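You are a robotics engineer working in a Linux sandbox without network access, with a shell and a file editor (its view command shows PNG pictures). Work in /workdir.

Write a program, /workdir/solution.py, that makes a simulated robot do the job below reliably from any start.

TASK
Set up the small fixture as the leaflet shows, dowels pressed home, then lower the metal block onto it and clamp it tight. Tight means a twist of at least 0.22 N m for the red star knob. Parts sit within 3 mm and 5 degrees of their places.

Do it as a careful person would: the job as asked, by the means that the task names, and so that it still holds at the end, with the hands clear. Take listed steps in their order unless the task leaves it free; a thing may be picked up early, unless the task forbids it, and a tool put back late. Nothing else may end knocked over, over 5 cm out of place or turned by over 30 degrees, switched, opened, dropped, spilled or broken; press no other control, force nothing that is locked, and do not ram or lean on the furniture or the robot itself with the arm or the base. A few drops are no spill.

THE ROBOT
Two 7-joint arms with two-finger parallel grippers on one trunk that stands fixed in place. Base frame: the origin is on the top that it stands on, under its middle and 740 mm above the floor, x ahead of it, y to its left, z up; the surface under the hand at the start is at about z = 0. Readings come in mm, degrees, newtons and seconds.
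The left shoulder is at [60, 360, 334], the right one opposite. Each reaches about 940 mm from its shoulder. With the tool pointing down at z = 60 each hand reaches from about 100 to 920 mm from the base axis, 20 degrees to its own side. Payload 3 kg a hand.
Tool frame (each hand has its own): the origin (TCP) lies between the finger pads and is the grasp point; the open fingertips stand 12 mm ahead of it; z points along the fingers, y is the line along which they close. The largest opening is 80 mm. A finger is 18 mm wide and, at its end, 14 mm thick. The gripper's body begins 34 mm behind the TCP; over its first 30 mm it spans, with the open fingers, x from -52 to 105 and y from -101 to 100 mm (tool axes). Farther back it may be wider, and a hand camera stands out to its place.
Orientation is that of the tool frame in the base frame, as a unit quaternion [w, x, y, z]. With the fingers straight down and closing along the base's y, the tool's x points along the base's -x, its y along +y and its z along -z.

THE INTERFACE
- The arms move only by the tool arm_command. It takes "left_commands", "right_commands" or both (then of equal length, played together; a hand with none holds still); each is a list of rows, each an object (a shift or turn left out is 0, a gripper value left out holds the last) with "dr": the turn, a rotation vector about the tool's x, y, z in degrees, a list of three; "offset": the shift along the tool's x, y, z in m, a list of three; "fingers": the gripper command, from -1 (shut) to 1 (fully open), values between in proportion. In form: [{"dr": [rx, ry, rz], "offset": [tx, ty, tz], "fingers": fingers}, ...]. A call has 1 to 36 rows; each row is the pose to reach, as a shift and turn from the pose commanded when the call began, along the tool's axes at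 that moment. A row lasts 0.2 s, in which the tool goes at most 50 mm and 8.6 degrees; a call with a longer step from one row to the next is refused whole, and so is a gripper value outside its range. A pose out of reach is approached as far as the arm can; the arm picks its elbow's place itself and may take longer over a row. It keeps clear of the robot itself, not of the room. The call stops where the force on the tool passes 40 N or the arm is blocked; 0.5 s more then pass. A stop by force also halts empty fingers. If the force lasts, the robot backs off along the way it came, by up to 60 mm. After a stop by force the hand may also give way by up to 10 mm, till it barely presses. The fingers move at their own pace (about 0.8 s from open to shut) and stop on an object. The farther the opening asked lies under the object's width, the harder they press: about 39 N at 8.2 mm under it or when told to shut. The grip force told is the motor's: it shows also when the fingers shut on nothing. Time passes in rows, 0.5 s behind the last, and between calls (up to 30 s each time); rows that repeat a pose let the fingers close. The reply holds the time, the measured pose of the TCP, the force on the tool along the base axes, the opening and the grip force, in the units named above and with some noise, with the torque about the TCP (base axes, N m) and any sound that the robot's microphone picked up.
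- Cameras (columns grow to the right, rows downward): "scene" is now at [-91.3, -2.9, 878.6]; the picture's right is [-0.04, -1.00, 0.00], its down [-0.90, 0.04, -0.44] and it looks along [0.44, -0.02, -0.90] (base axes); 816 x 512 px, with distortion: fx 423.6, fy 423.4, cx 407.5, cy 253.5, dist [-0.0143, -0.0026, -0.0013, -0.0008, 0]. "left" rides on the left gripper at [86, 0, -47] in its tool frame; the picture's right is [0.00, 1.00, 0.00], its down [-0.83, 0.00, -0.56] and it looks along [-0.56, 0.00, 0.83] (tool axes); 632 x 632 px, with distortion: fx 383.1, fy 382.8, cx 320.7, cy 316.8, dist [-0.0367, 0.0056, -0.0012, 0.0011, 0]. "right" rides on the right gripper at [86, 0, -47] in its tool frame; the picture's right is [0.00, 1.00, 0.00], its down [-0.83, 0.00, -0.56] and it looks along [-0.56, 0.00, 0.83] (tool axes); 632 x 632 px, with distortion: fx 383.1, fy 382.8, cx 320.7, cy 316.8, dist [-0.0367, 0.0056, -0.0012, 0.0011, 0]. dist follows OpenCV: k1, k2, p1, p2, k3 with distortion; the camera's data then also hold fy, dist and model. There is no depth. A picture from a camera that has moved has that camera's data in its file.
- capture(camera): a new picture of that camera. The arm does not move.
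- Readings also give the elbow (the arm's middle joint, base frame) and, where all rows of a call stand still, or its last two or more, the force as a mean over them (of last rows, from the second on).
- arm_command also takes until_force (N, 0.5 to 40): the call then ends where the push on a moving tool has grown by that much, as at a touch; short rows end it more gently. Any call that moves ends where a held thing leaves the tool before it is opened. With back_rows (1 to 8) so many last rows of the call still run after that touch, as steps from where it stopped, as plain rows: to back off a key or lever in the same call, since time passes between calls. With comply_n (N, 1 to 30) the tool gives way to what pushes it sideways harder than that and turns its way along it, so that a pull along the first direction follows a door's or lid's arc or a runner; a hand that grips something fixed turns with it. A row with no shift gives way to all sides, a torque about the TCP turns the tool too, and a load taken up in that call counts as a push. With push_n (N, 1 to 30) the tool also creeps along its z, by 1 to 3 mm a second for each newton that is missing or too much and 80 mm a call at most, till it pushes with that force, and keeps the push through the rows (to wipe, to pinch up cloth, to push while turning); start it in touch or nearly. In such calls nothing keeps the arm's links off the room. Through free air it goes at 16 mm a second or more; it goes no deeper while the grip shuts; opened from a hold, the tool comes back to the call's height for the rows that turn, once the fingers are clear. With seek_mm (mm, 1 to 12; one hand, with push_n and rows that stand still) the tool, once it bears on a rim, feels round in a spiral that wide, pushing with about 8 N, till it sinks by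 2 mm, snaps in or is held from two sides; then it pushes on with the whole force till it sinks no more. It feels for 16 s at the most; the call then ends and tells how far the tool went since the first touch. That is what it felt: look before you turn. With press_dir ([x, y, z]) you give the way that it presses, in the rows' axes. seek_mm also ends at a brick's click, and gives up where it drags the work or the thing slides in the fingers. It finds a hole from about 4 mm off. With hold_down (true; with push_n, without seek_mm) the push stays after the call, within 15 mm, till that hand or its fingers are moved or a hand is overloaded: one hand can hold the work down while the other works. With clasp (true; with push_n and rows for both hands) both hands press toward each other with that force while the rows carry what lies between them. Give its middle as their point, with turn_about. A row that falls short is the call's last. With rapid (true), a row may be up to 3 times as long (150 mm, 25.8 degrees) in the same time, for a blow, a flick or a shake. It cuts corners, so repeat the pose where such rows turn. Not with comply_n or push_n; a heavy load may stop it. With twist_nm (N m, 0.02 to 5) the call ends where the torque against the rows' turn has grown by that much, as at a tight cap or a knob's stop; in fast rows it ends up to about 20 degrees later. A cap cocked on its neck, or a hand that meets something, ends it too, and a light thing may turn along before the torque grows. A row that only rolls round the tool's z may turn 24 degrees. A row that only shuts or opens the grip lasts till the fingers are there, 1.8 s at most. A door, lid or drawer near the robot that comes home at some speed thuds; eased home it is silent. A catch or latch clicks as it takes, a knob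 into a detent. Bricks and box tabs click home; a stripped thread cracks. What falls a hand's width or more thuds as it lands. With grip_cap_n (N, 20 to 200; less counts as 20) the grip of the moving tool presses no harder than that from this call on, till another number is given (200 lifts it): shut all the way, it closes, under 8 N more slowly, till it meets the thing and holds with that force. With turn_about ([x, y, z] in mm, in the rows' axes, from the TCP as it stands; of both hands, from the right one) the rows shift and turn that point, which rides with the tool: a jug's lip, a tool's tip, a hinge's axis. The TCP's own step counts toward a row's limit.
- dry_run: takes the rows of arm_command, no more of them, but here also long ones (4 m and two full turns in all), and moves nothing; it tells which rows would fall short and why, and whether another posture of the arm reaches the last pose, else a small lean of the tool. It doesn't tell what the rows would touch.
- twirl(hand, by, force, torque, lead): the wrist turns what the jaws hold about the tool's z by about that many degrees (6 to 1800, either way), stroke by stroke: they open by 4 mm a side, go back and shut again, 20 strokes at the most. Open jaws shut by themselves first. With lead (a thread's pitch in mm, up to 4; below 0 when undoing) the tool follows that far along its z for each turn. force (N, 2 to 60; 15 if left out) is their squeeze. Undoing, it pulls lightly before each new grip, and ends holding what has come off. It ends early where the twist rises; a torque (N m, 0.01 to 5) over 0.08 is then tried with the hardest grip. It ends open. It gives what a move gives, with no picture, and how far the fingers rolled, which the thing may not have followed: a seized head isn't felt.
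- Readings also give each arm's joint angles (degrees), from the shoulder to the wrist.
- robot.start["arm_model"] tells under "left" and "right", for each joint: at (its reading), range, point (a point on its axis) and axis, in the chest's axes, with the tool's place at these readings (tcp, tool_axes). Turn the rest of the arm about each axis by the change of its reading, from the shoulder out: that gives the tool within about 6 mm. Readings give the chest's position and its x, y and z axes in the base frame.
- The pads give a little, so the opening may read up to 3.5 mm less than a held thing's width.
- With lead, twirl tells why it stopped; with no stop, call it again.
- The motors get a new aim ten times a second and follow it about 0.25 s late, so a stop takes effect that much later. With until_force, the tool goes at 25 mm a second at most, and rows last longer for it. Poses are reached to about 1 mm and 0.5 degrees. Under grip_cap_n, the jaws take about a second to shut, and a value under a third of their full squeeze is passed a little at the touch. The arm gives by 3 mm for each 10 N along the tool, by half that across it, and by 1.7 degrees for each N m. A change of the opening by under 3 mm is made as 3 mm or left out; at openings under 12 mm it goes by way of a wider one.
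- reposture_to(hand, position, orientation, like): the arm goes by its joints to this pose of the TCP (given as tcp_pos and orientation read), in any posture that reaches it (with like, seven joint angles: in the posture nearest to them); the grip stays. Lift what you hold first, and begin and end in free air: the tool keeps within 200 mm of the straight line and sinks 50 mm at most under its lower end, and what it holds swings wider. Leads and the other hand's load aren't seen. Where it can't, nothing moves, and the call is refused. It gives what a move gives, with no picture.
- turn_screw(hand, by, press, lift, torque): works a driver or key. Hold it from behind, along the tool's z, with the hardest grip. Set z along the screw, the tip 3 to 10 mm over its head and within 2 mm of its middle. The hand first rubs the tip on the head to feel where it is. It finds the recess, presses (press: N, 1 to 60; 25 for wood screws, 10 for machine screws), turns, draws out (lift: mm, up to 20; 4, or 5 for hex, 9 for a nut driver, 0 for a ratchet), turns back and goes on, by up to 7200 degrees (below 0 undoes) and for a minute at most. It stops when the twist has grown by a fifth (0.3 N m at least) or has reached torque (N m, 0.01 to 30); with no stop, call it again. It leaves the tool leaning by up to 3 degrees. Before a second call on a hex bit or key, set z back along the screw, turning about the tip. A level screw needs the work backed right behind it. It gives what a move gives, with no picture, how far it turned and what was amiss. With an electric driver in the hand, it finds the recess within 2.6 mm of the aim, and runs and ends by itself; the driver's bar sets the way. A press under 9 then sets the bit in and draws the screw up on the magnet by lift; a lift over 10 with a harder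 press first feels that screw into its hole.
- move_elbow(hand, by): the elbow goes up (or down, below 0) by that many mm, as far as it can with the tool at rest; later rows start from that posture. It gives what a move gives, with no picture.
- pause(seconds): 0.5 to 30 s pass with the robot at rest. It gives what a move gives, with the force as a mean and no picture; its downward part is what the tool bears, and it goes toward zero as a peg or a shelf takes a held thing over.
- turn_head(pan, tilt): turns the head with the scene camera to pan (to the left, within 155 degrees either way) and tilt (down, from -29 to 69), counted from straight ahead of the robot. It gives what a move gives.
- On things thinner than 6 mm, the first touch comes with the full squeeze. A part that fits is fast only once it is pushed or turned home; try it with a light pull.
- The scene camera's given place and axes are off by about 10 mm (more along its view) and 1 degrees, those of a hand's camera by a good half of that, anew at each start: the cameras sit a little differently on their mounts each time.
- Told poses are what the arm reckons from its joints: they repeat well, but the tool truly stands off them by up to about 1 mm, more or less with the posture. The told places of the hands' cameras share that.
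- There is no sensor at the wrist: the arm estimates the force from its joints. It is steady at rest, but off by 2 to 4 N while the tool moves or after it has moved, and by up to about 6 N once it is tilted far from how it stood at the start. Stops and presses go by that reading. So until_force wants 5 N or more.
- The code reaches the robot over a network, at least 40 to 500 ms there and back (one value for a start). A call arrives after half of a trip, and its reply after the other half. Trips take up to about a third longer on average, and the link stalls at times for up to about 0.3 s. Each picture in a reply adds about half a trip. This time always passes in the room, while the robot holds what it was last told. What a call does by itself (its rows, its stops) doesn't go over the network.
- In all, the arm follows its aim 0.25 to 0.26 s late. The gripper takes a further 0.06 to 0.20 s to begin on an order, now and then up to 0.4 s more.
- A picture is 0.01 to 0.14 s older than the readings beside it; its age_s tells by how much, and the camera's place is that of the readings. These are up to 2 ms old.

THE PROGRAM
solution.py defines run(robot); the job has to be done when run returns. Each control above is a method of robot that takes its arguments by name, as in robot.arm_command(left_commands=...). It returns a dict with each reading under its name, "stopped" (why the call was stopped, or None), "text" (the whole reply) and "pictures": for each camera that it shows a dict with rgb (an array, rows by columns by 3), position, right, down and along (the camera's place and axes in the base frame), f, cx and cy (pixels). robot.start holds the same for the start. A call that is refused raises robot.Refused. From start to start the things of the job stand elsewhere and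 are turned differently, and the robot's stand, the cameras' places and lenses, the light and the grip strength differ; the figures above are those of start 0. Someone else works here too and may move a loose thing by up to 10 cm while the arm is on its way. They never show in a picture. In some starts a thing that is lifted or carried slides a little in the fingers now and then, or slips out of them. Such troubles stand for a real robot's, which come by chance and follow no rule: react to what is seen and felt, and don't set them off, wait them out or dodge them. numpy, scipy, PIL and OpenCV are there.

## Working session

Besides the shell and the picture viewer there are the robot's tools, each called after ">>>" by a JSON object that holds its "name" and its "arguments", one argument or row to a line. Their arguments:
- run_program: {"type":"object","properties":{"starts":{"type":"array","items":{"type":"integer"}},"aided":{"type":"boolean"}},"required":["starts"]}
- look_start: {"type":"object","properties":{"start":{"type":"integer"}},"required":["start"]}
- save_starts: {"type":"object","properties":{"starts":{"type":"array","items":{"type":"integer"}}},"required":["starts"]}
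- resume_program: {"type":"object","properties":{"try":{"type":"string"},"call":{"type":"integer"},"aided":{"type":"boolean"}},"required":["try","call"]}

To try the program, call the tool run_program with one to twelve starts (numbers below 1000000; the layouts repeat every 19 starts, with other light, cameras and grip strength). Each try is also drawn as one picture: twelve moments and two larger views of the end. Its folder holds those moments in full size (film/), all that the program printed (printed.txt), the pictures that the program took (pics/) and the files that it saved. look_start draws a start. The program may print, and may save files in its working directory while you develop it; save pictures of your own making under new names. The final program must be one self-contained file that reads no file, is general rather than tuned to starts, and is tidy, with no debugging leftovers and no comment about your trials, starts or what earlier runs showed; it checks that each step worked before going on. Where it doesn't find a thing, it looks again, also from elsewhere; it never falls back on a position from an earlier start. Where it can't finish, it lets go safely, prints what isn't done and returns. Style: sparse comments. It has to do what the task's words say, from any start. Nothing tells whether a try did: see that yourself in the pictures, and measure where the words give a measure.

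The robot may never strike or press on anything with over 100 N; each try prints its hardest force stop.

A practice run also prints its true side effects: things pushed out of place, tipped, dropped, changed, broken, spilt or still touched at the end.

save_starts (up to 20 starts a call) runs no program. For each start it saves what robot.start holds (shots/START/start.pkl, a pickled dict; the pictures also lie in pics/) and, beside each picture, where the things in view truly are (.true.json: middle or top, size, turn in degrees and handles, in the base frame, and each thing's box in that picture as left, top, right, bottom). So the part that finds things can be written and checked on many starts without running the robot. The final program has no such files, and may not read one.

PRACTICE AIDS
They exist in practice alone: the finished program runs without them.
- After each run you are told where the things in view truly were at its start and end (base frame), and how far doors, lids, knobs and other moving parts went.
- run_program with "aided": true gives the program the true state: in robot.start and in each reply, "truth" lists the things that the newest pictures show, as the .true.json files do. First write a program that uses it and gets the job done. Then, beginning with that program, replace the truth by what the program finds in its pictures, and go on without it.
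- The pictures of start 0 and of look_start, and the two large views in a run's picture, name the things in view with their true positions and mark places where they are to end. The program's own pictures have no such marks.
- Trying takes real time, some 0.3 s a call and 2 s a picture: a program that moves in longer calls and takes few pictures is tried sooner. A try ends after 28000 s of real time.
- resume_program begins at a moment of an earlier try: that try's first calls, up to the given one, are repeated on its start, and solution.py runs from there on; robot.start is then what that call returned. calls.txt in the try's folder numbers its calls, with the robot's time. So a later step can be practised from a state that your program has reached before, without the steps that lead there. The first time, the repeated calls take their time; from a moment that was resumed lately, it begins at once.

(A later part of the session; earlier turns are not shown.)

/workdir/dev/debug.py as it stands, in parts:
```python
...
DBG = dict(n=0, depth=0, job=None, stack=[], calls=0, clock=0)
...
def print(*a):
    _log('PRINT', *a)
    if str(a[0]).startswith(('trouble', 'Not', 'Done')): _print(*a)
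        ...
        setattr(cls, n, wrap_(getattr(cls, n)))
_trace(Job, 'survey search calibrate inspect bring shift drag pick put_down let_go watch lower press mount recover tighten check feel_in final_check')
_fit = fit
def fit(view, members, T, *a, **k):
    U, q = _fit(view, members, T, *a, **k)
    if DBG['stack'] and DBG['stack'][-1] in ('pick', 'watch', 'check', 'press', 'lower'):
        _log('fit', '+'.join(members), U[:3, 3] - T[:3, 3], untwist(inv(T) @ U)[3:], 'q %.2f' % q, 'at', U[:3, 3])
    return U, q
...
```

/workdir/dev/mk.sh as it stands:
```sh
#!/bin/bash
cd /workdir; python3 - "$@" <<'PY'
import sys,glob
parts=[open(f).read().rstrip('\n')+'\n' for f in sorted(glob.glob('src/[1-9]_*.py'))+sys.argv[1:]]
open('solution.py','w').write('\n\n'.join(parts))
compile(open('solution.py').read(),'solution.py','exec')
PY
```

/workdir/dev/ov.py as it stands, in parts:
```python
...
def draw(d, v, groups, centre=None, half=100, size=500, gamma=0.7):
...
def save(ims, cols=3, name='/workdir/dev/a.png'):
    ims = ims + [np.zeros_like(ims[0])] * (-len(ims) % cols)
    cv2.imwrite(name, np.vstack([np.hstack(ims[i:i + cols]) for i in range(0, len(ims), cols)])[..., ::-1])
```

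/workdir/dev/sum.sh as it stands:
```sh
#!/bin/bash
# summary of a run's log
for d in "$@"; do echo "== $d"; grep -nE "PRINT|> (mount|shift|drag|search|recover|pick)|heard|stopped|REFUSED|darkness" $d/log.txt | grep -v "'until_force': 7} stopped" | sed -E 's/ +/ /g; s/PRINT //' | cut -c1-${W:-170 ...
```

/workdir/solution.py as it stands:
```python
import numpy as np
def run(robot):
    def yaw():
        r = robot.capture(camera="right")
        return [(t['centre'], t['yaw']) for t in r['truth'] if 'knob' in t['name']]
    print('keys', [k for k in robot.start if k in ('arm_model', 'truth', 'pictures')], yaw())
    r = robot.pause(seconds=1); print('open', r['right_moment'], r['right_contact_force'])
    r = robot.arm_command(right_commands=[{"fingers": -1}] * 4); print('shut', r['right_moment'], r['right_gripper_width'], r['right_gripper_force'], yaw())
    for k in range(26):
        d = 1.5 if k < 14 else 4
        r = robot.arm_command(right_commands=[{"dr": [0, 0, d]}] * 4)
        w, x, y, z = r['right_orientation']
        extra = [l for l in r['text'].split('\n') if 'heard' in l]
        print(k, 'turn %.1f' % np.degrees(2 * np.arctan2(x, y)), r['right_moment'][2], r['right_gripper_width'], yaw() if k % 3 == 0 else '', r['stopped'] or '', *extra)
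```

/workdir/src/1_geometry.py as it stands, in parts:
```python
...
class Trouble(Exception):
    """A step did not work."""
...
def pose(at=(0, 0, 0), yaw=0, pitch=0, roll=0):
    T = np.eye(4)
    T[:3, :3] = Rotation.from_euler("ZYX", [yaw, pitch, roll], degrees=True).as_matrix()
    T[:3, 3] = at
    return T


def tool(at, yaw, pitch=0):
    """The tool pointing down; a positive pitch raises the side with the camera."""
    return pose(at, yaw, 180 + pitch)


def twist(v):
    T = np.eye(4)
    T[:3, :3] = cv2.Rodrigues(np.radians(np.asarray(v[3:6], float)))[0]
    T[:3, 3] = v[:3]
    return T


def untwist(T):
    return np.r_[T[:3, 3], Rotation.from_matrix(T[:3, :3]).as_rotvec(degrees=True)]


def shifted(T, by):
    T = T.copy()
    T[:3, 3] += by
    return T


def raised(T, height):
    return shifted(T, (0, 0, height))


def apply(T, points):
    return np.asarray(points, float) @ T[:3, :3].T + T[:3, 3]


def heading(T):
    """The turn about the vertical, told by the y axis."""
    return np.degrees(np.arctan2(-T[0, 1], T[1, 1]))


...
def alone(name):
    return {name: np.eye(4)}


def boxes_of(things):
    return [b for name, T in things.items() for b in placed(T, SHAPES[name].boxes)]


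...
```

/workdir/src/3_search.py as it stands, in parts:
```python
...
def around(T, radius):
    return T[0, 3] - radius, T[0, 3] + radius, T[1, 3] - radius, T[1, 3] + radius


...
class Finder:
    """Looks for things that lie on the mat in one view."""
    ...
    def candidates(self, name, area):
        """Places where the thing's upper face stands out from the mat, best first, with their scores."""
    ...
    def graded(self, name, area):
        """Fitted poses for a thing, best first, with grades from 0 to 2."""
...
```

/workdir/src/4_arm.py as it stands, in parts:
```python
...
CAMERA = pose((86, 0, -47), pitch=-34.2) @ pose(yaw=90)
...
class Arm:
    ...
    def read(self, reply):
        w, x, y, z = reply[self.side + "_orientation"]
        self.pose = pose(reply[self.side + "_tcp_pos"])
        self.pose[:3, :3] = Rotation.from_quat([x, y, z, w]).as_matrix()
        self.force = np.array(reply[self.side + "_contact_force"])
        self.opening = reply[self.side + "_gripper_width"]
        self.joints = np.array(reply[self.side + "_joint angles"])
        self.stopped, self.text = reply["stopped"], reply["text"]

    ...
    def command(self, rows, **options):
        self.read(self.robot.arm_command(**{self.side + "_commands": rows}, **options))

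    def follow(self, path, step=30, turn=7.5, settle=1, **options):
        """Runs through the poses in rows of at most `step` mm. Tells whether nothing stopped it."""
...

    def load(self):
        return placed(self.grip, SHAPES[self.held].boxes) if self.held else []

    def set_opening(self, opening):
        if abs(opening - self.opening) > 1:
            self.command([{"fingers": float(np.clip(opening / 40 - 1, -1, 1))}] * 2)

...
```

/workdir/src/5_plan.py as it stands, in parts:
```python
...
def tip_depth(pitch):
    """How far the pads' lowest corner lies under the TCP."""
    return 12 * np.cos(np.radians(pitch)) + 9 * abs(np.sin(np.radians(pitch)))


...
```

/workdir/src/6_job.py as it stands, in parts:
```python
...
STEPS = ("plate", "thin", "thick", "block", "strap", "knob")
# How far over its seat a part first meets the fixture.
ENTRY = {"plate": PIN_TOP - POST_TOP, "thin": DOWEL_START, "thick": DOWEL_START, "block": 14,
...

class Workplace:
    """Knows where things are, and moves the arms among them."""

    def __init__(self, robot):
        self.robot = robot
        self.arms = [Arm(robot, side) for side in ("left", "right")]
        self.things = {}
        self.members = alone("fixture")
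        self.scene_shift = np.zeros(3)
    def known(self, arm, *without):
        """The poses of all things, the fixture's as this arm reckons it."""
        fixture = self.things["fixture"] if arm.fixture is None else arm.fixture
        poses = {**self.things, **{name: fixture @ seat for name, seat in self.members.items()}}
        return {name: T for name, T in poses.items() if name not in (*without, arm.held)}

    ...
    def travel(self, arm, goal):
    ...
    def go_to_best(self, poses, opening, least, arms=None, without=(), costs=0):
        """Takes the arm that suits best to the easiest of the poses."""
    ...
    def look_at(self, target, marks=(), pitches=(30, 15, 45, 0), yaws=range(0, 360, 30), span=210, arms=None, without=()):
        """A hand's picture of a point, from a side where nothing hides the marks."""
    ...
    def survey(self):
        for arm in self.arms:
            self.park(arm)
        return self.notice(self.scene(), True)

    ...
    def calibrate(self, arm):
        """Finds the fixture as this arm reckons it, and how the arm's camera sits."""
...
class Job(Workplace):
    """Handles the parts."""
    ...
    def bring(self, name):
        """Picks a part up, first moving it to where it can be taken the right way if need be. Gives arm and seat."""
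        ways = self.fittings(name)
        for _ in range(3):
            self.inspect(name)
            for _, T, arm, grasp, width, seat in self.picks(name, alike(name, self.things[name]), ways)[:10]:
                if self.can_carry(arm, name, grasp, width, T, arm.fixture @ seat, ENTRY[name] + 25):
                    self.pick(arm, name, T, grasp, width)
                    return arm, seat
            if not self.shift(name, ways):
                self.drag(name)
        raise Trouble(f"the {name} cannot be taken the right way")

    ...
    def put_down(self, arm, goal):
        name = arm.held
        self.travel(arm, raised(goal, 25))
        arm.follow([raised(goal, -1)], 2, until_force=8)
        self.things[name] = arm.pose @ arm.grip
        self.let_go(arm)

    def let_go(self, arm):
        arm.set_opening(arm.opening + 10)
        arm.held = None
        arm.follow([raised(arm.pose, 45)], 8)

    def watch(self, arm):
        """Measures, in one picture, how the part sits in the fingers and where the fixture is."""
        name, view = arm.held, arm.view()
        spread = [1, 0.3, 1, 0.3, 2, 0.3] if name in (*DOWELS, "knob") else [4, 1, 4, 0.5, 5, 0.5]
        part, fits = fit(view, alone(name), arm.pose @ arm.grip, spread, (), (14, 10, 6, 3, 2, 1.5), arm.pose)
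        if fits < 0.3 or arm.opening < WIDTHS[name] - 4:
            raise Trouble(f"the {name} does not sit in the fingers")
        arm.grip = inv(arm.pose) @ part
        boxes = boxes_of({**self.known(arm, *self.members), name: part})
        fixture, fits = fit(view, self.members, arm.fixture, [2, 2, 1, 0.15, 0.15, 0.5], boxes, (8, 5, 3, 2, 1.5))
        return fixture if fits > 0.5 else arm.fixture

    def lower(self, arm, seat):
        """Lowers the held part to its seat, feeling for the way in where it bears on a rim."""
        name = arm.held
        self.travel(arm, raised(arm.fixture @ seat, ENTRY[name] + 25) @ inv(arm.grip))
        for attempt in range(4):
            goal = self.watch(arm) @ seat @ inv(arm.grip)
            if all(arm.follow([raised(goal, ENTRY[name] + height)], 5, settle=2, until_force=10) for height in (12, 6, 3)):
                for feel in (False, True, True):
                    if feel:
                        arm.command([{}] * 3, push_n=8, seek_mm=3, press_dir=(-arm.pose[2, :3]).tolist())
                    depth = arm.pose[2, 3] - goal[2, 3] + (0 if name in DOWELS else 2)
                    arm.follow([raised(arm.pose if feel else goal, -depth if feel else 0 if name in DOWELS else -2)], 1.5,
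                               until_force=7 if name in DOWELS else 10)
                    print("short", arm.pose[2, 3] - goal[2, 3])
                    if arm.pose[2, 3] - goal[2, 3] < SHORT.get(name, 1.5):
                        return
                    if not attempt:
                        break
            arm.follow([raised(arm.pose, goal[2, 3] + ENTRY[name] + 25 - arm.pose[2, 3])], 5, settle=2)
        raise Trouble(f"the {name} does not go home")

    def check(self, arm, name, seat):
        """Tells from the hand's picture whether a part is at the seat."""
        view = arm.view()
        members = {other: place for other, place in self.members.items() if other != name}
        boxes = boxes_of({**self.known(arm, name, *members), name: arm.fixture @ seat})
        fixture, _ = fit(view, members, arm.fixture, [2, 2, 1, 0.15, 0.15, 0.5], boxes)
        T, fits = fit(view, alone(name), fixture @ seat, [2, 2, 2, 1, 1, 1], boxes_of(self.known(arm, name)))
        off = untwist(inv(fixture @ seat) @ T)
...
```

View /workdir/dev/a.png

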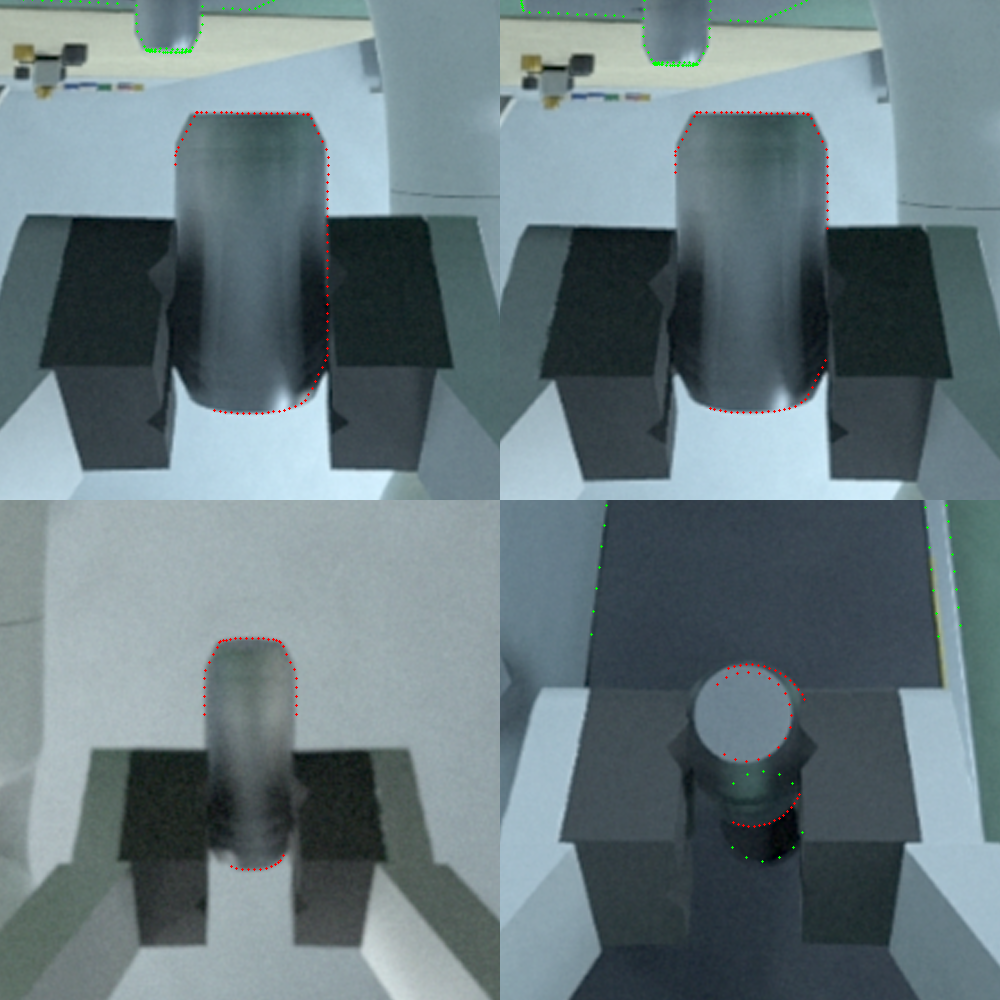

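```bash
cd /workdir && python3 - <<'EOF'
p='src/6_job.py'
s=open(p).read()
i=s.index('    def watch(self, arm):')
s=s[:i]+'''    def watch(self, arm):
        """Measures, in one picture, how the part sits in the fingers and where the fixture is."""
        name, view = arm.held, arm.view()
        spread = [1, 1, 1, 0.3, 2, 0.3] if name in (*DOWELS, "knob") else [4, 1.5, 4, 0.5, 5, 0.5]
        part, fits = None, 0
        for slides, tilts in (((0, -3, 3), (0,)), ((0, -6, 6), (-16, -8, 8, 16))):
            for slide, side, tilt in itertools.product(slides, (0, -2.5, 2.5), tilts) if fits < 0.6 else ():
                start = arm.pose @ pose(CAMERA[:3, 1] * slide + (0, side, 0), pitch=tilt) @ arm.grip
                T, share = fit(view, alone(name), start, spread, (), (9, 6, 3, 2, 1.5), arm.pose)
                if share > fits + 0.03:
                    part, fits = T, share
        if fits < 0.35 or not arm.holds():
            raise Trouble(f"the {name} does not sit in the fingers")
        arm.grip = inv(arm.pose) @ part
        return self.fixture_in(arm, view, boxes_of({name: part}))

    def fixture_in(self, arm, view, boxes):
        boxes = boxes + boxes_of(self.known(arm, *self.members))
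        fixture, fits = fit(view, self.members, arm.fixture, [2, 2, 1, 0.15, 0.15, 0.5], boxes)
        return fixture if fits > 0.5 else arm.fixture

    def lower(self, arm, seat):
        """Lowers the held part to its seat. Where it bears on a rim, it looks again, and then feels for the way in."""
        name = arm.held
        entry, slack, force = ENTRIES[name]
        self.travel(arm, raised(arm.fixture @ seat, entry + 25) @ inv(arm.grip))
        for feels in (0, 2, 2):
            goal = self.watch(arm) @ seat @ inv(arm.grip)
            if all(arm.follow([raised(goal, entry + height)], 5, settle=2, until_force=12) for height in (12, 6, 3)):
                for feel in range(feels + 1):
                    if feel:
                        arm.command([{}] * 3, push_n=8, seek_mm=4, press_dir=(-arm.pose[2, :3]).tolist())
                        goal[:2, 3] = arm.pose[:2, 3]
                    arm.follow([raised(goal, -2 * (name not in DOWELS))], 1.5, until_force=force)
                    print("short", arm.pose[2, 3] - goal[2, 3])
                    if arm.holds() and arm.pose[2, 3] - goal[2, 3] < slack:
                        return
            if not arm.holds():
                raise Trouble(f"the {name} slipped out")
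            arm.follow([raised(arm.pose, goal[2, 3] + entry + 25 - arm.pose[2, 3])], 5, settle=2)
        raise Trouble(f"the {name} does not go home")

    def check(self, arm, name, seat):
        """Tells from the hand's picture whether a part is at the seat."""
        view = arm.view()
        fixture = self.fixture_in(arm, view, boxes_of({name: arm.fixture @ seat}))
        T, fits = fit(view, alone(name), fixture @ seat, [2, 2, 2, 1, 1, 1], boxes_of(self.known(arm, name)))
        off = untwist(inv(fixture @ seat) @ T)
        print("check", name, off, round(fits, 2))
        return fits > 0.4 and norm(off[:3]) < 3 and norm(off[3:5]) < 4

    def confirm(self, arm, name, seat):
        if not self.check(arm, name, seat):
            arm, _ = self.look_at(apply(arm.fixture, seat[:3, 3]), pitches=(15, 0, 30), without=[name])
            if not self.check(arm, name, seat):
                raise Trouble(f"the {name} is not at its place")

    def press(self, name):
        """Presses a dowel home with the shut fingertips, giving way to what pushes them sideways."""
        top = SEATS[name][:3, 3] + (0, 0, 14 + tip_depth(0))
        poses = [tool(apply(self.things["fixture"], top + (0, 0, 25)), yaw) for yaw in range(0, 360, 30)]
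        arm = self.go_to_best(poses, 0, 10, without=[name])
        goal = tool(apply(arm.fixture, top), heading(arm.pose))
        arm.follow([raised(goal, 13)], 4, settle=3)
        rest = arm.force
        arm.follow([raised(goal, 5)], 1.5, settle=3)
        for _ in range(16):
            push, short = arm.force - rest, arm.pose[2, 3] - goal[2, 3]
            if arm.stopped or short < -3 or short < 1.5 and push[2] > 24:
                break
            arm.follow([shifted(arm.pose, (*0.13 * push[:2], -6 if push[2] > 34 else -1.2))], 3, settle=3)
        short = arm.pose[2, 3] - goal[2, 3]
        arm.follow([raised(arm.pose, 40)], 8)
        if short < -3:
            self.things[name] = arm.fixture @ self.members.pop(name)
            raise Trouble(f"the {name} is not in its hole")
        if short > 1.5:
            raise Trouble(f"the {name} is not pressed home")

    def tighten(self, arm):
        """Runs the knob down the stud, then turns it on in small steps while it reads the twist."""
        for _ in range(6):
            arm.read(self.robot.twirl(hand=arm.side, by=720, force=20, torque=TWIST, lead=1.25))
            if "twist" in arm.text:
                break
        short = (arm.pose @ arm.grip)[2, 3] - SEATS["knob"][2, 3]
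        twists, rest = [], arm.moment[2]
        arm.set_opening(0)
        while len(twists) < 25 and (len(twists) < 3 or np.mean(twists[-3:]) < TWIST):
            arm.command([{"dr": [0, 0, 1.5]}] * 4)
            twists.append(arm.moment[2] - rest)
        print("twists", short, rest, np.round(np.array(twists) * 100))
        self.let_go(arm)
        if len(twists) == 25 or short > 3:
            raise Trouble("the knob is not tight")

    def mount(self, name):
        if name not in self.members:
            arm, seat = self.bring(name)
            self.lower(arm, seat)
            if name == "knob":
                self.tighten(arm)
            else:
                self.let_go(arm)
            self.confirm(arm, name, raised(seat, 2.5 * (name in DOWELS)))
            self.members[name] = SEATS[name]
            del self.things[name]
        if name in DOWELS:
            self.press(name)

    def recover(self):
        """Frees the hands after a step that went wrong."""
        for arm in self.arms:
            if not arm.holds():
                arm.held = None
            if arm.pose[2, 3] < 250:
                arm.follow([raised(arm.pose, 50)], 8)
            if arm.held:
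                self.put_down(arm, self.things[arm.held] @ inv(arm.grip))

    def work(self):
        self.survey()
        for arm in self.arms:
            self.calibrate(arm)
        for name in STEPS:
            for attempt in range(4):
                try:
                    self.mount(name)
                    break
                except Trouble as trouble:
                    print("trouble:", trouble)
                    self.recover()
            else:
                return
        self.survey()
        print("Done")


def run(robot):
    Job(robot).work()
'''
a=s.index('# How far over its seat'); b=s.index('class Workplace')
s=s[:a]+'''# How far over its seat a part first meets the fixture, how far over it it may be let go, and the push to get it there.
ENTRIES = {"plate": (PIN_TOP - POST_TOP, 3, 10), "thin": (DOWEL_START, 4, 8), "thick": (DOWEL_START, 4, 8),
           "block": (14, 3, 13), "strap": (STUD_TOP - BLOCK_TOP, 3, 10), "knob": (STUD_TOP - STRAP_TOP, 12, 10)}
TWIST = 0.5


'''+s[b:]
s=s.replace("ENTRY[name] + 25","ENTRIES[name][0] + 25")
open(p,'w').write(s)

p='src/4_arm.py'
s=open(p).read()
s=s.replace('''        self.opening = reply''','''        self.moment = np.array(reply[self.side + "_moment"])
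        self.opening = reply''')
s=s.replace('''    def load(self):''','''    def holds(self):
        return bool(self.held) and self.opening > WIDTHS[self.held] - 5

    def load(self):''')
open(p,'w').write(s)

p='dev/debug.py'
s=open(p).read()
s=s.replace("if DBG['stack'] and DBG['stack'][-1] in ('pick', 'watch', 'check', 'press', 'lower'):","if DBG['stack'] and (DBG['stack'][-1] in ('pick', 'check', 'press', 'lower') or DBG['stack'][-1] == 'watch' and 'fixture' in members):")
s=s.replace("feel_in final_check","confirm")
open(p,'w').write(s)
EOF
dev/mk.sh dev/debug.py
```

```text
(no output)
```

>>> {"name": "run_program", "arguments": {
  "starts": [0,1,2,3],
  "aided": true
}}

```text
start 0: the program ran to its end; ended at 874 s after 349 calls; force stops 1, the hardest at 47 N; side effects: none; picture: runs/015_start0/film.png
truly, at the start (base frame, mm): pallet plate middle [294.0, 360.0, 9.0], turned 144.0 degrees; metal block middle [273.0, -206.0, 29.0], turned -56.0 degrees; clamp strap middle [477.0, 22.0, 6.0], turned -171.0 degrees; thin dowel middle [211.0, 139.0, 6.0], turned 12.0 degrees; thick dowel middle [354.0, 168.0, 8.0], turned -37.0 degrees; red star knob middle [366.0, -382.0, 12.0], turned 69.0 degrees; leaflet middle [621.0, -71.0, 133.0], turned -88.0 degrees; dowel holder middle [415.0, 220.0, 8.0], turned -90.0 degrees
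truly, at the end (base frame, mm): pallet plate middle [325.0, 0.0, 59.0], turned -90.0 degrees; metal block middle [325.0, 1.0, 97.0], turned -90.0 degrees; clamp strap middle [380.0, 0.0, 132.0], turned -90.0 degrees; red star knob middle [387.0, 0.0, 150.0], turned 91.0 degrees
trouble: the thick is no longer where it was
Done

start 1: the program ran to its end; ended at 667 s after 375 calls; force stops 0; side effects: none; picture: runs/015_start1/film.png
truly, at the start (base frame, mm): pallet plate middle [191.0, 182.0, 9.0], turned 170.0 degrees; metal block middle [256.0, -305.0, 29.0], turned 151.0 degrees; clamp strap middle [394.0, -452.0, 6.0], turned 107.0 degrees; thin dowel middle [354.0, 129.0, 6.0], turned 161.0 degrees; thick dowel middle [384.0, 78.0, 8.0], turned -137.0 degrees; red star knob middle [602.0, -300.0, 12.0], turned 88.0 degrees; leaflet middle [587.0, -14.0, 133.0], turned -93.0 degrees; dowel holder middle [415.0, 170.0, 8.0], turned -90.0 degrees
truly, at the end (base frame, mm): pallet plate middle [325.0, -50.0, 59.0], turned -90.0 degrees; metal block middle [325.0, -51.0, 97.0], turned -90.0 degrees; clamp strap middle [439.0, -400.0, 6.0], turned 74.0 degrees; red star knob middle [602.0, -300.0, 12.0], turned 88.0 degrees; leaflet middle [587.0, -14.0, 133.0], turned -93.0 degrees
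trouble: the plate is no longer where it was
trouble: the right arm finds no way
trouble: the right arm finds no way
trouble: the right arm finds no way
trouble: the right arm finds no way

start 2: the program crashed; ended at 49 s after 29 calls; force stops 0; side effects: none; picture: runs/015_start2/film.png
truly, at the start (base frame, mm): pallet plate middle [245.0, 259.0, 9.0], turned 41.0 degrees; metal block middle [147.0, -57.0, 29.0], turned 180.0 degrees; clamp strap middle [179.0, -253.0, 6.0], turned 63.0 degrees; thin dowel middle [301.0, 420.0, 6.0], turned 106.0 degrees; thick dowel middle [168.0, 54.0, 8.0], turned -172.0 degrees; red star knob middle [405.0, -249.0, 12.0], turned 110.0 degrees; leaflet middle [623.0, -6.0, 133.0], turned -88.0 degrees; dowel holder middle [415.0, 270.0, 8.0], turned -90.0 degrees
truly, at the end (base frame, mm): pallet plate middle [245.0, 259.0, 9.0], turned 41.0 degrees; metal block middle [147.0, -57.0, 29.0], turned 180.0 degrees; clamp strap middle [179.0, -253.0, 6.0], turned 63.0 degrees; thick dowel middle [168.0, 54.0, 8.0], turned -172.0 degrees; red star knob middle [405.0, -249.0, 12.0], turned 110.0 degrees; dowel holder middle [415.0, 270.0, 8.0], turned -90.0 degrees; leaflet middle [623.0, -6.0, 133.0], turned -88.0 degrees
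Traceback (most recent call last):
  File "solution.py", line 1255, in run
    Job(robot).work()
    ~~~~~~~~~~~~~~~^^
  File "solution.py", line 1239, in work
    self.calibrate(arm)
    ~~~~~~~~~~~~~~^^^^^
  File "solution.py", line 1310, in g
    r = f(self, *a, **k)
  File "solution.py", line 915, in calibrate
    raise Trouble("the fixture is not seen well")
<run_path>.Trouble: the fixture is not seen well

start 3: the program ran to its end; ended at 377 s after 137 calls; force stops 0; side effects: none; picture: runs/015_start3/film.png
truly, at the start (base frame, mm): pallet plate middle [293.0, 187.0, 9.0], turned 180.0 degrees; metal block middle [339.0, -334.0, 29.0], turned 104.0 degrees; clamp strap middle [231.0, -277.0, 6.0], turned 8.0 degrees; thin dowel middle [220.0, 1.0, 6.0], turned 38.0 degrees; thick dowel middle [315.0, 24.0, 8.0], turned 113.0 degrees; leaflet middle [587.0, -58.0, 133.0], turned -81.0 degrees; dowel holder middle [415.0, 70.0, 8.0], turned -90.0 degrees
truly, at the end (base frame, mm): pallet plate middle [325.0, -150.0, 59.0], turned -90.0 degrees; metal block middle [339.0, -334.0, 29.0], turned 104.0 degrees; clamp strap middle [231.0, -277.0, 6.0], turned 8.0 degrees; thin dowel middle [97.0, -20.0, 6.0], turned -93.0 degrees; thick dowel middle [315.0, 24.0, 8.0], turned 113.0 degrees
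trouble: the right arm was stopped on its way: stopped in row 13 (right hand): the held thing left the tool; the commanded pose is now the measured one
trouble: the thin lies where no hand can get at it
trouble: the thin lies where no hand can get at it
trouble: the thin lies where no hand can get at it
```

```bash
cd /workdir && W=200 dev/sum.sh runs/015_start0 runs/015_start1 | grep -v "> pick"; grep -A8 "> drag" runs/015_start0/log.txt | cut -c1-200; grep -B1 -A6 -m1 "> mount strap" runs/015_start1/log.txt >/dev/null; sed -n '/> mount strap/,$p' runs/015_start1/log.txt | head -24 | cut -c1-330
```

```text
== runs/015_start0
30: > mount plate
67: short -0.23424573475888621
76: check plate [-0.3 0.2 0.2 -0.2 -0.1 -0.1] 0.96
78: > mount thin
118: short 2.306993723389809
127: check thin [-0.3 -0.2 -0.9 0.1 0.2 0. ] 0.59
144: #121 t213 arm_co r [325.9 33.7 94.9] f [ 1. -0.4 17.9] o 0.0 heard: snap
148: > mount thick
169: trouble: the thick is no longer where it was
170: > recover
172: > mount thick
210: #174 t325 arm_co r [327.3 -41.3 87.3] f [ 1.1 -0.2 -5.3] o 14.2 {'until_force': 8} stopped in row 9 (right hand): TOUCH
211: short 1.5615275186263915
220: check thick [ 1.1 -0.2 -1.1 1. 0.7 0. ] 0.86
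241: #199 t373 arm_co l [324.1 -34.7 94.3] f [ 0.6 1.5 21. ] o 0.0 heard: snap
245: > mount block
257: darkness [ 0.2 -0.1 -0.1 -0.1]
283: #230 t428 arm_co l [324.4 -19.9 114.2] f [-2.4 -3.5 -9.5] o 55.9 {'until_force': 13} stopped in row 14 (left hand): TOUCH
284: short 0.5210091898574944
293: check block [-0.1 -0. 0.3 0.6 0.3 0.2] 0.92
295: > mount strap
308: > shift strap list
310: > drag strap
313: #248 t482 arm_co l [472.8 50.6 26.5] f [ 0. 0.2 -0.1] o 0.0 {'until_force': 6} stopped in row 15 (left hand): TOUCH
351: #279 t544 arm_co l [349.7 -0.5 185.8] f [ 0.9 0.3 -2.2] o 23.5 {'until_force': 12} stopped in row 5 (left hand): TOUCH
361: #285 t553 arm_co l [349.9 -0.1 161.9] f [ 2.8 -2. -5.6] o 23.8 {'until_force': 10} stopped in row 11 (left hand): TOUCH
362: short 24.025221246453725
363: #286 t559 arm_co l [349. -0.4 142.2] f [ 3.3 -1.5 -2. ] o 23.8 {'push_n': 8, 'seek_mm': 4, 'press_dir': [0.029941766014346054, 0.01014720951738272, 0.999500137462198]} the left tool went since th
364: #287 t560 arm_co l [349.1 -0.2 142. ] f [ 2.1 -1.2 -2.7] o 23.8 {'until_force': 10} stopped in row 3 (left hand): TOUCH
365: short 4.1252212464537195
366: #288 t569 arm_co l [349.3 -1.1 142.1] f [ 1.5 1.2 -2.5] o 23.8 {'push_n': 8, 'seek_mm': 4, 'press_dir': [0.034005492302878415, 0.007929549769121342, 0.9993901884317747]} the left tool went since 
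367: #289 t570 arm_co l [349.3 -1.1 142.1] f [ 1.4 -0.5 -1.9] o 23.8 {'until_force': 10} stopped in row 3 (left hand): TOUCH
368: short 4.225221246453714
378: #295 t584 arm_co l [349.3 0.1 141.8] f [ 1.8 -2.4 -2.4] o 23.8 {'until_force': 10} stopped in row 27 (left hand): TOUCH
379: short 0.43715945823933566
388: check strap [ 0.5 -0.2 -0.1 0. 0.1 -0.1] 0.98
390: > mount knob
425: #324 t631 arm_co r [386. 0.4 172.4] f [-0.4 0.5 0.9] o 38.4 {'until_force': 10} stopped in row 7 (right hand): TOUCH
426: short 18.589691631611487
436: #330 t639 arm_co r [385.6 -0. 172. ] f [ 0.2 0.8 -1.1] o 38.4 {'until_force': 10} stopped in row 6 (right hand): TOUCH
437: short 18.366362769961
438: #331 t642 arm_co r [385.2 -0.1 161.3] f [ 0.8 0.8 -0.5] o 38.4 {'push_n': 8, 'seek_mm': 4, 'press_dir': [-0.019997680269088786, 7.999072107635516e-05, 0.9998000231973093]} the right tool went sin
439: #332 t644 arm_co r [385.2 -0.1 161.3] f [ 0.8 0.4 -0.6] o 38.4 {'until_force': 10} stopped in row 4 (right hand): TOUCH
440: short 7.666362769961012
445: #336 t839 twirl r [390. -2.8 154.8] f [-0.2 0.6 0.7] o 37.4 {'by': 720, 'force': 20, 'torque': 0.5, 'lead': 1.25} stopped: the force on the tool passed its limit at 47 N (the readings are from af
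446: #337 t854 twirl r [387.3 -4.5 154.6] f [ 0.7 1.7 -1.6] o 57.1 {'by': 720, 'force': 20, 'torque': 0.5, 'lead': 1.25} fingers rolled: 38.0 | strokes: 2 | stopped: the twist at the wrist rose to the
452: twists 1.7701509077161859 0.08 [58. 24. 59. 68.]
461: check knob [-0.2 1.4 1.1 -0.5 -0. 0. ] 0.94
468: Done
== runs/015_start1
31: > mount plate
47: trouble: the plate is no longer where it was
48: > recover
50: > mount plate
87: short -0.5459443647238089
96: check plate [-0.4 0.3 0.4 -0.2 -0.2 -0. ] 0.98
98: > mount thin
140: short 1.547428265170268
149: check thin [-0.6 -0.4 -0.4 0.1 -0. -0. ] 0.55
164: #137 t271 arm_co l [325.3 -16.4 94.2] f [-1.1 1.4 17.2] o 0.0 heard: snap
168: > mount thick
210: short 1.9446694171378454
219: check thick [-0.2 -0.4 -2.1 0.1 0.3 0. ] 0.62
235: #191 t377 arm_co l [324.3 -82.9 94.1] f [ 0.4 0.5 18.2] o 0.0 heard: snap
240: > mount block
254: darkness [ 7.8 4.6 11. 8.6]
284: short 0.06960876414173356
293: check block [-0. 0.6 -1.6 0.9 -0.1 0.1] 0.7
295: > mount strap
317: > shift strap list
333: #265 t505 arm_co r [ 449.9 -402.1 13.7] f [ 0.1 -1. -1.7] o 23.8 {'until_force': 8} stopped in row 14 (right hand): TOUCH
364: trouble: the right arm finds no way
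365: > recover
373: > mount strap
401: trouble: the right arm finds no way
402: > recover
410: > mount strap
438: trouble: the right arm finds no way
439: > recover
447: > mount strap
475: trouble: the right arm finds no way
476: > recover
   > drag strap
    #245 t476 arm_co l [476.7  21.  137.9] f [-0.2 -1.4 -0.7] o 0.0  
    #247 t479 arm_co l [473.7  50.7  50.9] f [ 0.2 -0.7  0. ] o 0.0  
    #248 t482 arm_co l [472.8  50.6  26.5] f [ 0.   0.2 -0.1] o 0.0 {'until_force': 6} stopped in row 15 (left hand): TOUCH
    #249 t486 arm_co l [459.7 143.1  26.2] f [-0.7 -4.6 10. ] o 0.0 {'push_n': 8, 'press_dir': [-0.2588190451025208, -0.0, 0.9659258262890684]} 
    #250 t488 arm_co l [458.5 144.7  62.2] f [-0.4 -1.4 -0.9] o 0.0  
   > inspect strap
    > survey
     #252 t495 arm_co l [426.6 618.6 400.4] f [ 0.4 -0.4 -1.5] o 0.0  
 > mount strap
  > bring strap
   > inspect strap
    > survey
     #234 t469 arm_co r [ 431.5 -618.5  400. ] f [-0.5 -1.2  1. ] o 66.1  
     #235 t470 arm_co r [ 428.7 -617.4  400. ] f [ 0.  -1.2  0.7] o 66.1  
     pic 037 scene #236 ([394.0, -452.0, 6.0], 107.0, 0)
     = []
    #238 t472 arm_co r [ 428.7 -617.4  399.9] f [ 0.  -1.2  0.7] o 80.1  
    #240 t476 arm_co r [ 424.8 -470.1  132.3] f [-1.5 -2.   1.9] o 80.1  
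    pic 038 right #241 ([394.0, -452.0, 6.0], 107.0, 0)
    <[ 393.  -452.7    6. ] y-164.0>
   dry_run: right hand would fall short: row 20, 21, 22, 23, 24 (row 20: joint 7 at its end (1 is at the shoulder); short by 5.0 mm and 69.0 degrees; another posture of the arm reaches the last pose)
   dry_run: right hand would fall short: row 20, 21, 22, 23, 24 (row 20: joint 7 at its end (1 is at the shoulder); short by 7.0 mm and 62.0 degrees; another posture of the arm reaches the last pose)
   dry_run: right hand would fall short: row 22, 23, 24, 25, 26 (row 22: the arm would meet the robot's body; short by 5.0 mm and 70.0 degrees; another posture of the arm reaches the last pose)
   dry_run: right hand would fall short: row 20, 21, 22, 23, 24 (row 20: joint 7 at its end (1 is at the shoulder); short by 5.0 mm and 69.0 degrees; another posture of the arm reaches the last pose)
   dry_run: right hand would fall short: row 14, 15, 21, 22, 23 (row 14: joint 7 at its end (1 is at the shoulder); short by 0.0 mm and 13.0 degrees; another posture of the arm reaches the last pose)
   dry_run: right hand would fall short: row 22, 23, 24, 25, 26 (row 22: joint 7 at its end (1 is at the shoulder); short by 5.0 mm and 70.0 degrees; another posture of the arm reaches the last pose)
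   dry_run: right hand would fall short: row 20, 21, 22, 23, 24 (row 20: joint 7 at its end (1 is at the shoulder); short by 5.0 mm and 69.0 degrees; another posture of the arm reaches the last pose)
   dry_run: right hand would fall short: row 20, 21, 22, 23, 24 (row 20: joint 7 at its end (1 is at the shoulder); short by 5.0 mm and 64.0 degrees; another posture of the arm reaches the last pose)
   dry_run: right hand would fall short: row 22, 23, 24, 25, 26 (row 22: joint 7 at its end (1 is at the shoulder); short by 6.0 mm and 70.0 degrees; another posture of the arm reaches the last pose)
   dry_run: right hand would fall short: row 20, 21, 22, 23, 24 (row 20: joint 7 at its end (1 is at the shoulder); short by 5.0 mm and 64.0 degrees; another posture of the arm reaches the last pose)
   > shift strap list
    > pick right strap <[ 393.  -452.7    6. ] y-164.0>
```

```bash
cd /workdir && cat > dev/t15.py <<'EOF'
from ov import *
ims = []
for n in range(2, 8):
    try: d, v = load('015_start2', n)
    except ValueError: continue
    guess = d['things']['fixture']
    f = Finder(v)
    c = f.candidates('fixture', around(guess @ pose((31, 0, 0)), 60))
    g = f.graded('fixture', around(guess @ pose((31, 0, 0)), 60))
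    print(n, untwist(guess), [(round(float(s), 2), untwist(T)[[0, 1, 5]], round(float(f.read(f.yellow, T, np.linspace((-34, -30, 10), (-34, 30, 10), 12)).mean()), 2)) for s, T in c], [round(float(x[1]), 2) for x in g])
    groups = [(alone('fixture'), guess, (255, 0, 0))]
    if g:
        T, q = fit(v, alone('fixture'), g[0][0], [20, 20, 20, 1, 1, 3], [], (14, 8, 5, 3, 2)); print('   ', q, untwist(T))
        groups.append((alone('fixture'), T, (0, 255, 0)))
    ims.append(draw(d, v, groups, None, 316, 420))
save(ims, 3)
EOF
cd dev && python3 t15.py
```

```text
2 [311.04  53.47  -0.02  -0.     0.    -0.02] [] []
3 [311.04  53.47  -0.02  -0.     0.    -0.02] [] []
4 [311.04  53.47  -0.02  -0.     0.    -0.02] [] []
5 [311.04  53.47  -0.02  -0.     0.    -0.02] [] []
6 [311.04  53.47  -0.02  -0.     0.    -0.02] [] []
7 [311.04  53.47  -0.02  -0.     0.    -0.02] [] []
```

View /workdir/dev/a.png

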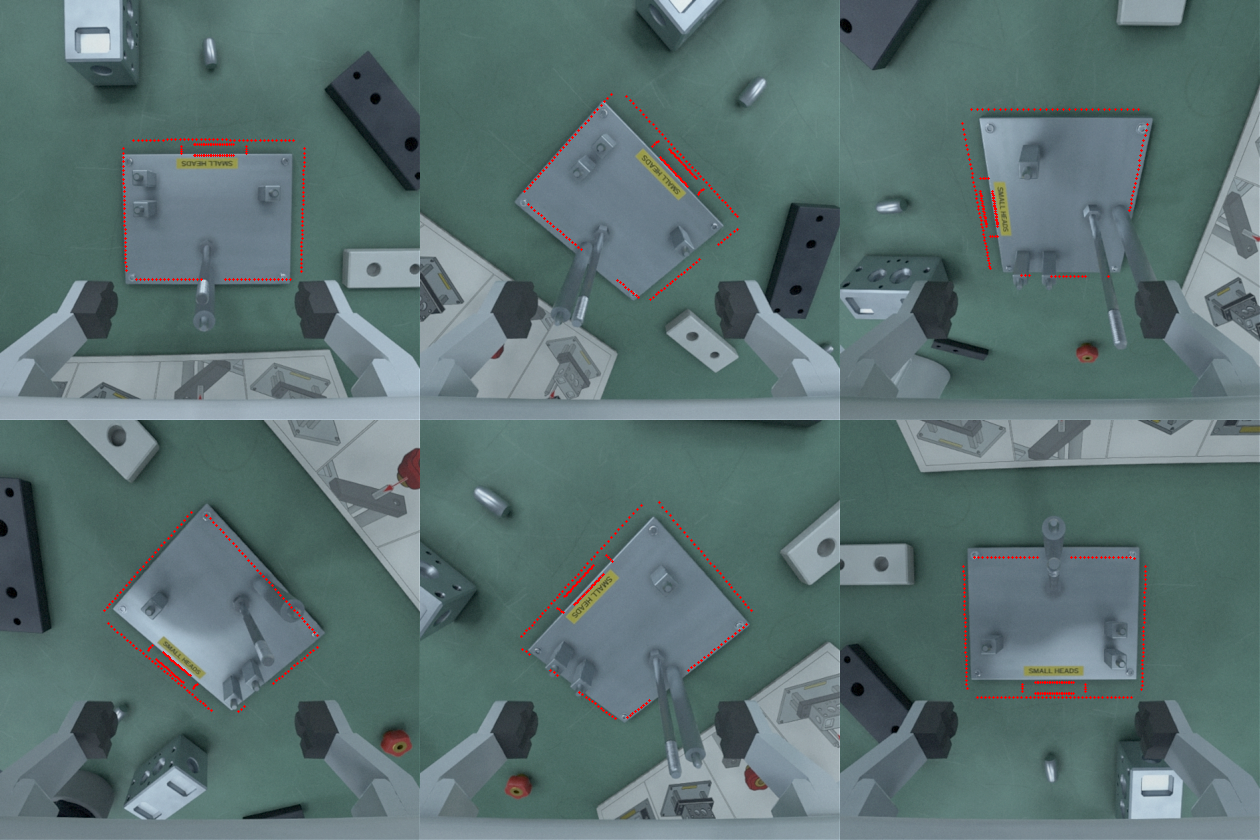

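```bash
cd /workdir && cat > dev/t16.py <<'EOF'
from ov import *
for run in ('013', '015_start0', '015_start1', '015_start2', '015_start3'):
    for n in (1, 2, 4, 8, 13, 14):
        try: d, v = load(run, n)
        except ValueError: continue
        f = Finder(v); g = f.greenness
        mat = np.median(g[g > np.percentile(g, 97) - 0.13])
        F = d['things'].get('fixture')
        if F is None: F = load(run, 2)[0]['things']['fixture']
        pts = np.dstack(list(np.mgrid[-20:80:5, -70:70:5]) + [np.full((20, 28), 10)])
        b = f.read(g, F, pts)
        print(run, n, 'mat %.2f' % mat, np.percentile(g, [1, 3, 10, 25, 50, 75, 97]), 'base', np.percentile(b, [10, 50, 90]))
EOF
cd dev && python3 t16.py; sed -n '350,364p' ../runs/015_start1/log.txt | cut -c1-300
```

```text
013 1 mat 0.27 [0.03 0.04 0.05 0.06 0.07 0.26 0.28] base [0.07 0.07 0.08]
013 2 mat 0.24 [0.02 0.03 0.04 0.06 0.22 0.25 0.27] base [0.04 0.05 0.06]
013 4 mat 0.24 [0.03 0.04 0.05 0.08 0.23 0.25 0.27] base [0.04 0.05 0.07]
013 8 mat 0.26 [0.05 0.05 0.06 0.07 0.23 0.26 0.28] base [0.06 0.07 0.07]
013 13 mat 0.23 [-0.    0.01  0.03  0.11  0.22  0.24  0.27] base [0.1  0.25 0.27]
013 14 mat 0.25 [0.01 0.02 0.03 0.08 0.23 0.26 0.28] base [0.26 0.27 0.28]
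015_start0 1 mat 0.25 [0.   0.02 0.03 0.04 0.05 0.23 0.27] base [0.04 0.05 0.06]
015_start0 2 mat 0.23 [0.01 0.02 0.03 0.04 0.21 0.24 0.27] base [0.03 0.04 0.05]
015_start0 4 mat 0.23 [0.01 0.03 0.04 0.05 0.21 0.23 0.26] base [0.03 0.04 0.06]
015_start0 8 mat 0.25 [0.04 0.05 0.06 0.08 0.22 0.26 0.28] base [0.06 0.07 0.08]
015_start0 13 mat 0.25 [0.01 0.01 0.02 0.04 0.22 0.25 0.27] base [0.05 0.05 0.05]
015_start0 14 mat 0.24 [0.01 0.01 0.02 0.04 0.08 0.24 0.28] base [0.02 0.03 0.07]
015_start1 1 mat 0.25 [0.   0.02 0.02 0.04 0.05 0.22 0.26] base [0.04 0.05 0.06]
015_start1 2 mat 0.23 [0.01 0.02 0.03 0.04 0.2  0.24 0.26] base [0.03 0.04 0.05]
015_start1 4 mat 0.23 [0.02 0.03 0.03 0.05 0.21 0.23 0.26] base [0.03 0.04 0.05]
015_start1 8 mat 0.23 [0.03 0.04 0.05 0.06 0.21 0.24 0.26] base [0.05 0.06 0.06]
015_start1 13 mat 0.25 [0.   0.02 0.02 0.04 0.05 0.23 0.26] base [0.05 0.05 0.06]
015_start1 14 mat 0.23 [-0.01 -0.    0.03  0.2   0.22  0.24  0.26] base [0.05 0.08 0.08]
015_start2 1 mat 0.19 [-0.07 -0.05 -0.04 -0.02 -0.02 -0.01  0.2 ] base [-0.02 -0.01 -0.01]
015_start2 2 mat 0.24 [0.   0.02 0.03 0.04 0.21 0.24 0.26] base [0.03 0.04 0.05]
015_start2 4 mat 0.24 [-0.    0.03  0.04  0.06  0.21  0.24  0.26] base [0.04 0.04 0.06]
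015_start3 1 mat 0.24 [-0.02  0.01  0.02  0.03  0.04  0.17  0.26] base [0.03 0.04 0.05]
015_start3 2 mat 0.22 [0.01 0.02 0.03 0.03 0.2  0.23 0.25] base [0.03 0.03 0.04]
015_start3 4 mat 0.23 [0.01 0.03 0.03 0.04 0.21 0.23 0.25] base [0.03 0.04 0.04]
015_start3 8 mat 0.24 [0.02 0.03 0.04 0.05 0.22 0.25 0.26] base [0.04 0.05 0.06]
015_start3 13 mat 0.24 [-0.01 -0.    0.01  0.06  0.23  0.24  0.26] base [0.04 0.25 0.26]
015_start3 14 mat 0.23 [-0.02 -0.01  0.    0.02  0.18  0.23  0.25] base [0.04 0.04 0.25]
    pic 043 right #280 ([441.0, -399.0, 6.0], 76.0, 0)
    fit strap [ 0.3 -0.7  0. ] [ 0.  -0.  -0.1] q 0.91 at [ 440.4 -400.1    6.1]
    #281 t528 arm_co r [ 450.4 -402.7   35.7] f [ 0.1 -1.4  1.2] o 39.9 {'until_force': 10} 
    #282 t530 arm_co r [ 449.6 -402.6   18.5] f [ 0.2 -1.2  1.7] o 39.9 {'until_force': 10} 
    #283 t532 arm_co r [ 450.8 -402.5   13.4] f [-0.7 -1.1  1.1] o 39.9 {'until_force': 10} 
    pic 044 right #284 ([441.0, -399.0, 6.0], 76.0, 0)
    fit strap [ 0.4 -0.3  0.2] [ 0. -0. -0.] q 0.78 at [ 440.7 -400.4    6.3]
    #285 t533 arm_co r [ 450.7 -402.5   13.5] f [-1.1 -1.2  1.1] o 23.8  
    #286 t535 arm_co r [ 450.4 -402.6   38.5] f [ 0.5 -1.1 -2.7] o 23.8  
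    grip [10.6 -0.   7.4] [  -0.2    0.  -100. ]
   = (right, <[ 55.   0. 132.] y-0.0>)
  > lower right <[ 55.   0. 132.] y-0.0>
   dry_run: right hand would fall short: row 17, 18, 19 (row 17: the arm would meet the robot's body; short by 4.0 mm and 69.0 degrees; another posture of the arm reaches the last pose)
   dry_run: right hand would fall short: row 17, 18, 19 (row 17: the arm would meet the robot's body; short by 4.0 mm and 69.0 degrees; another posture of the arm reaches the last pose)
 PRINT trouble: the right arm finds no way
```

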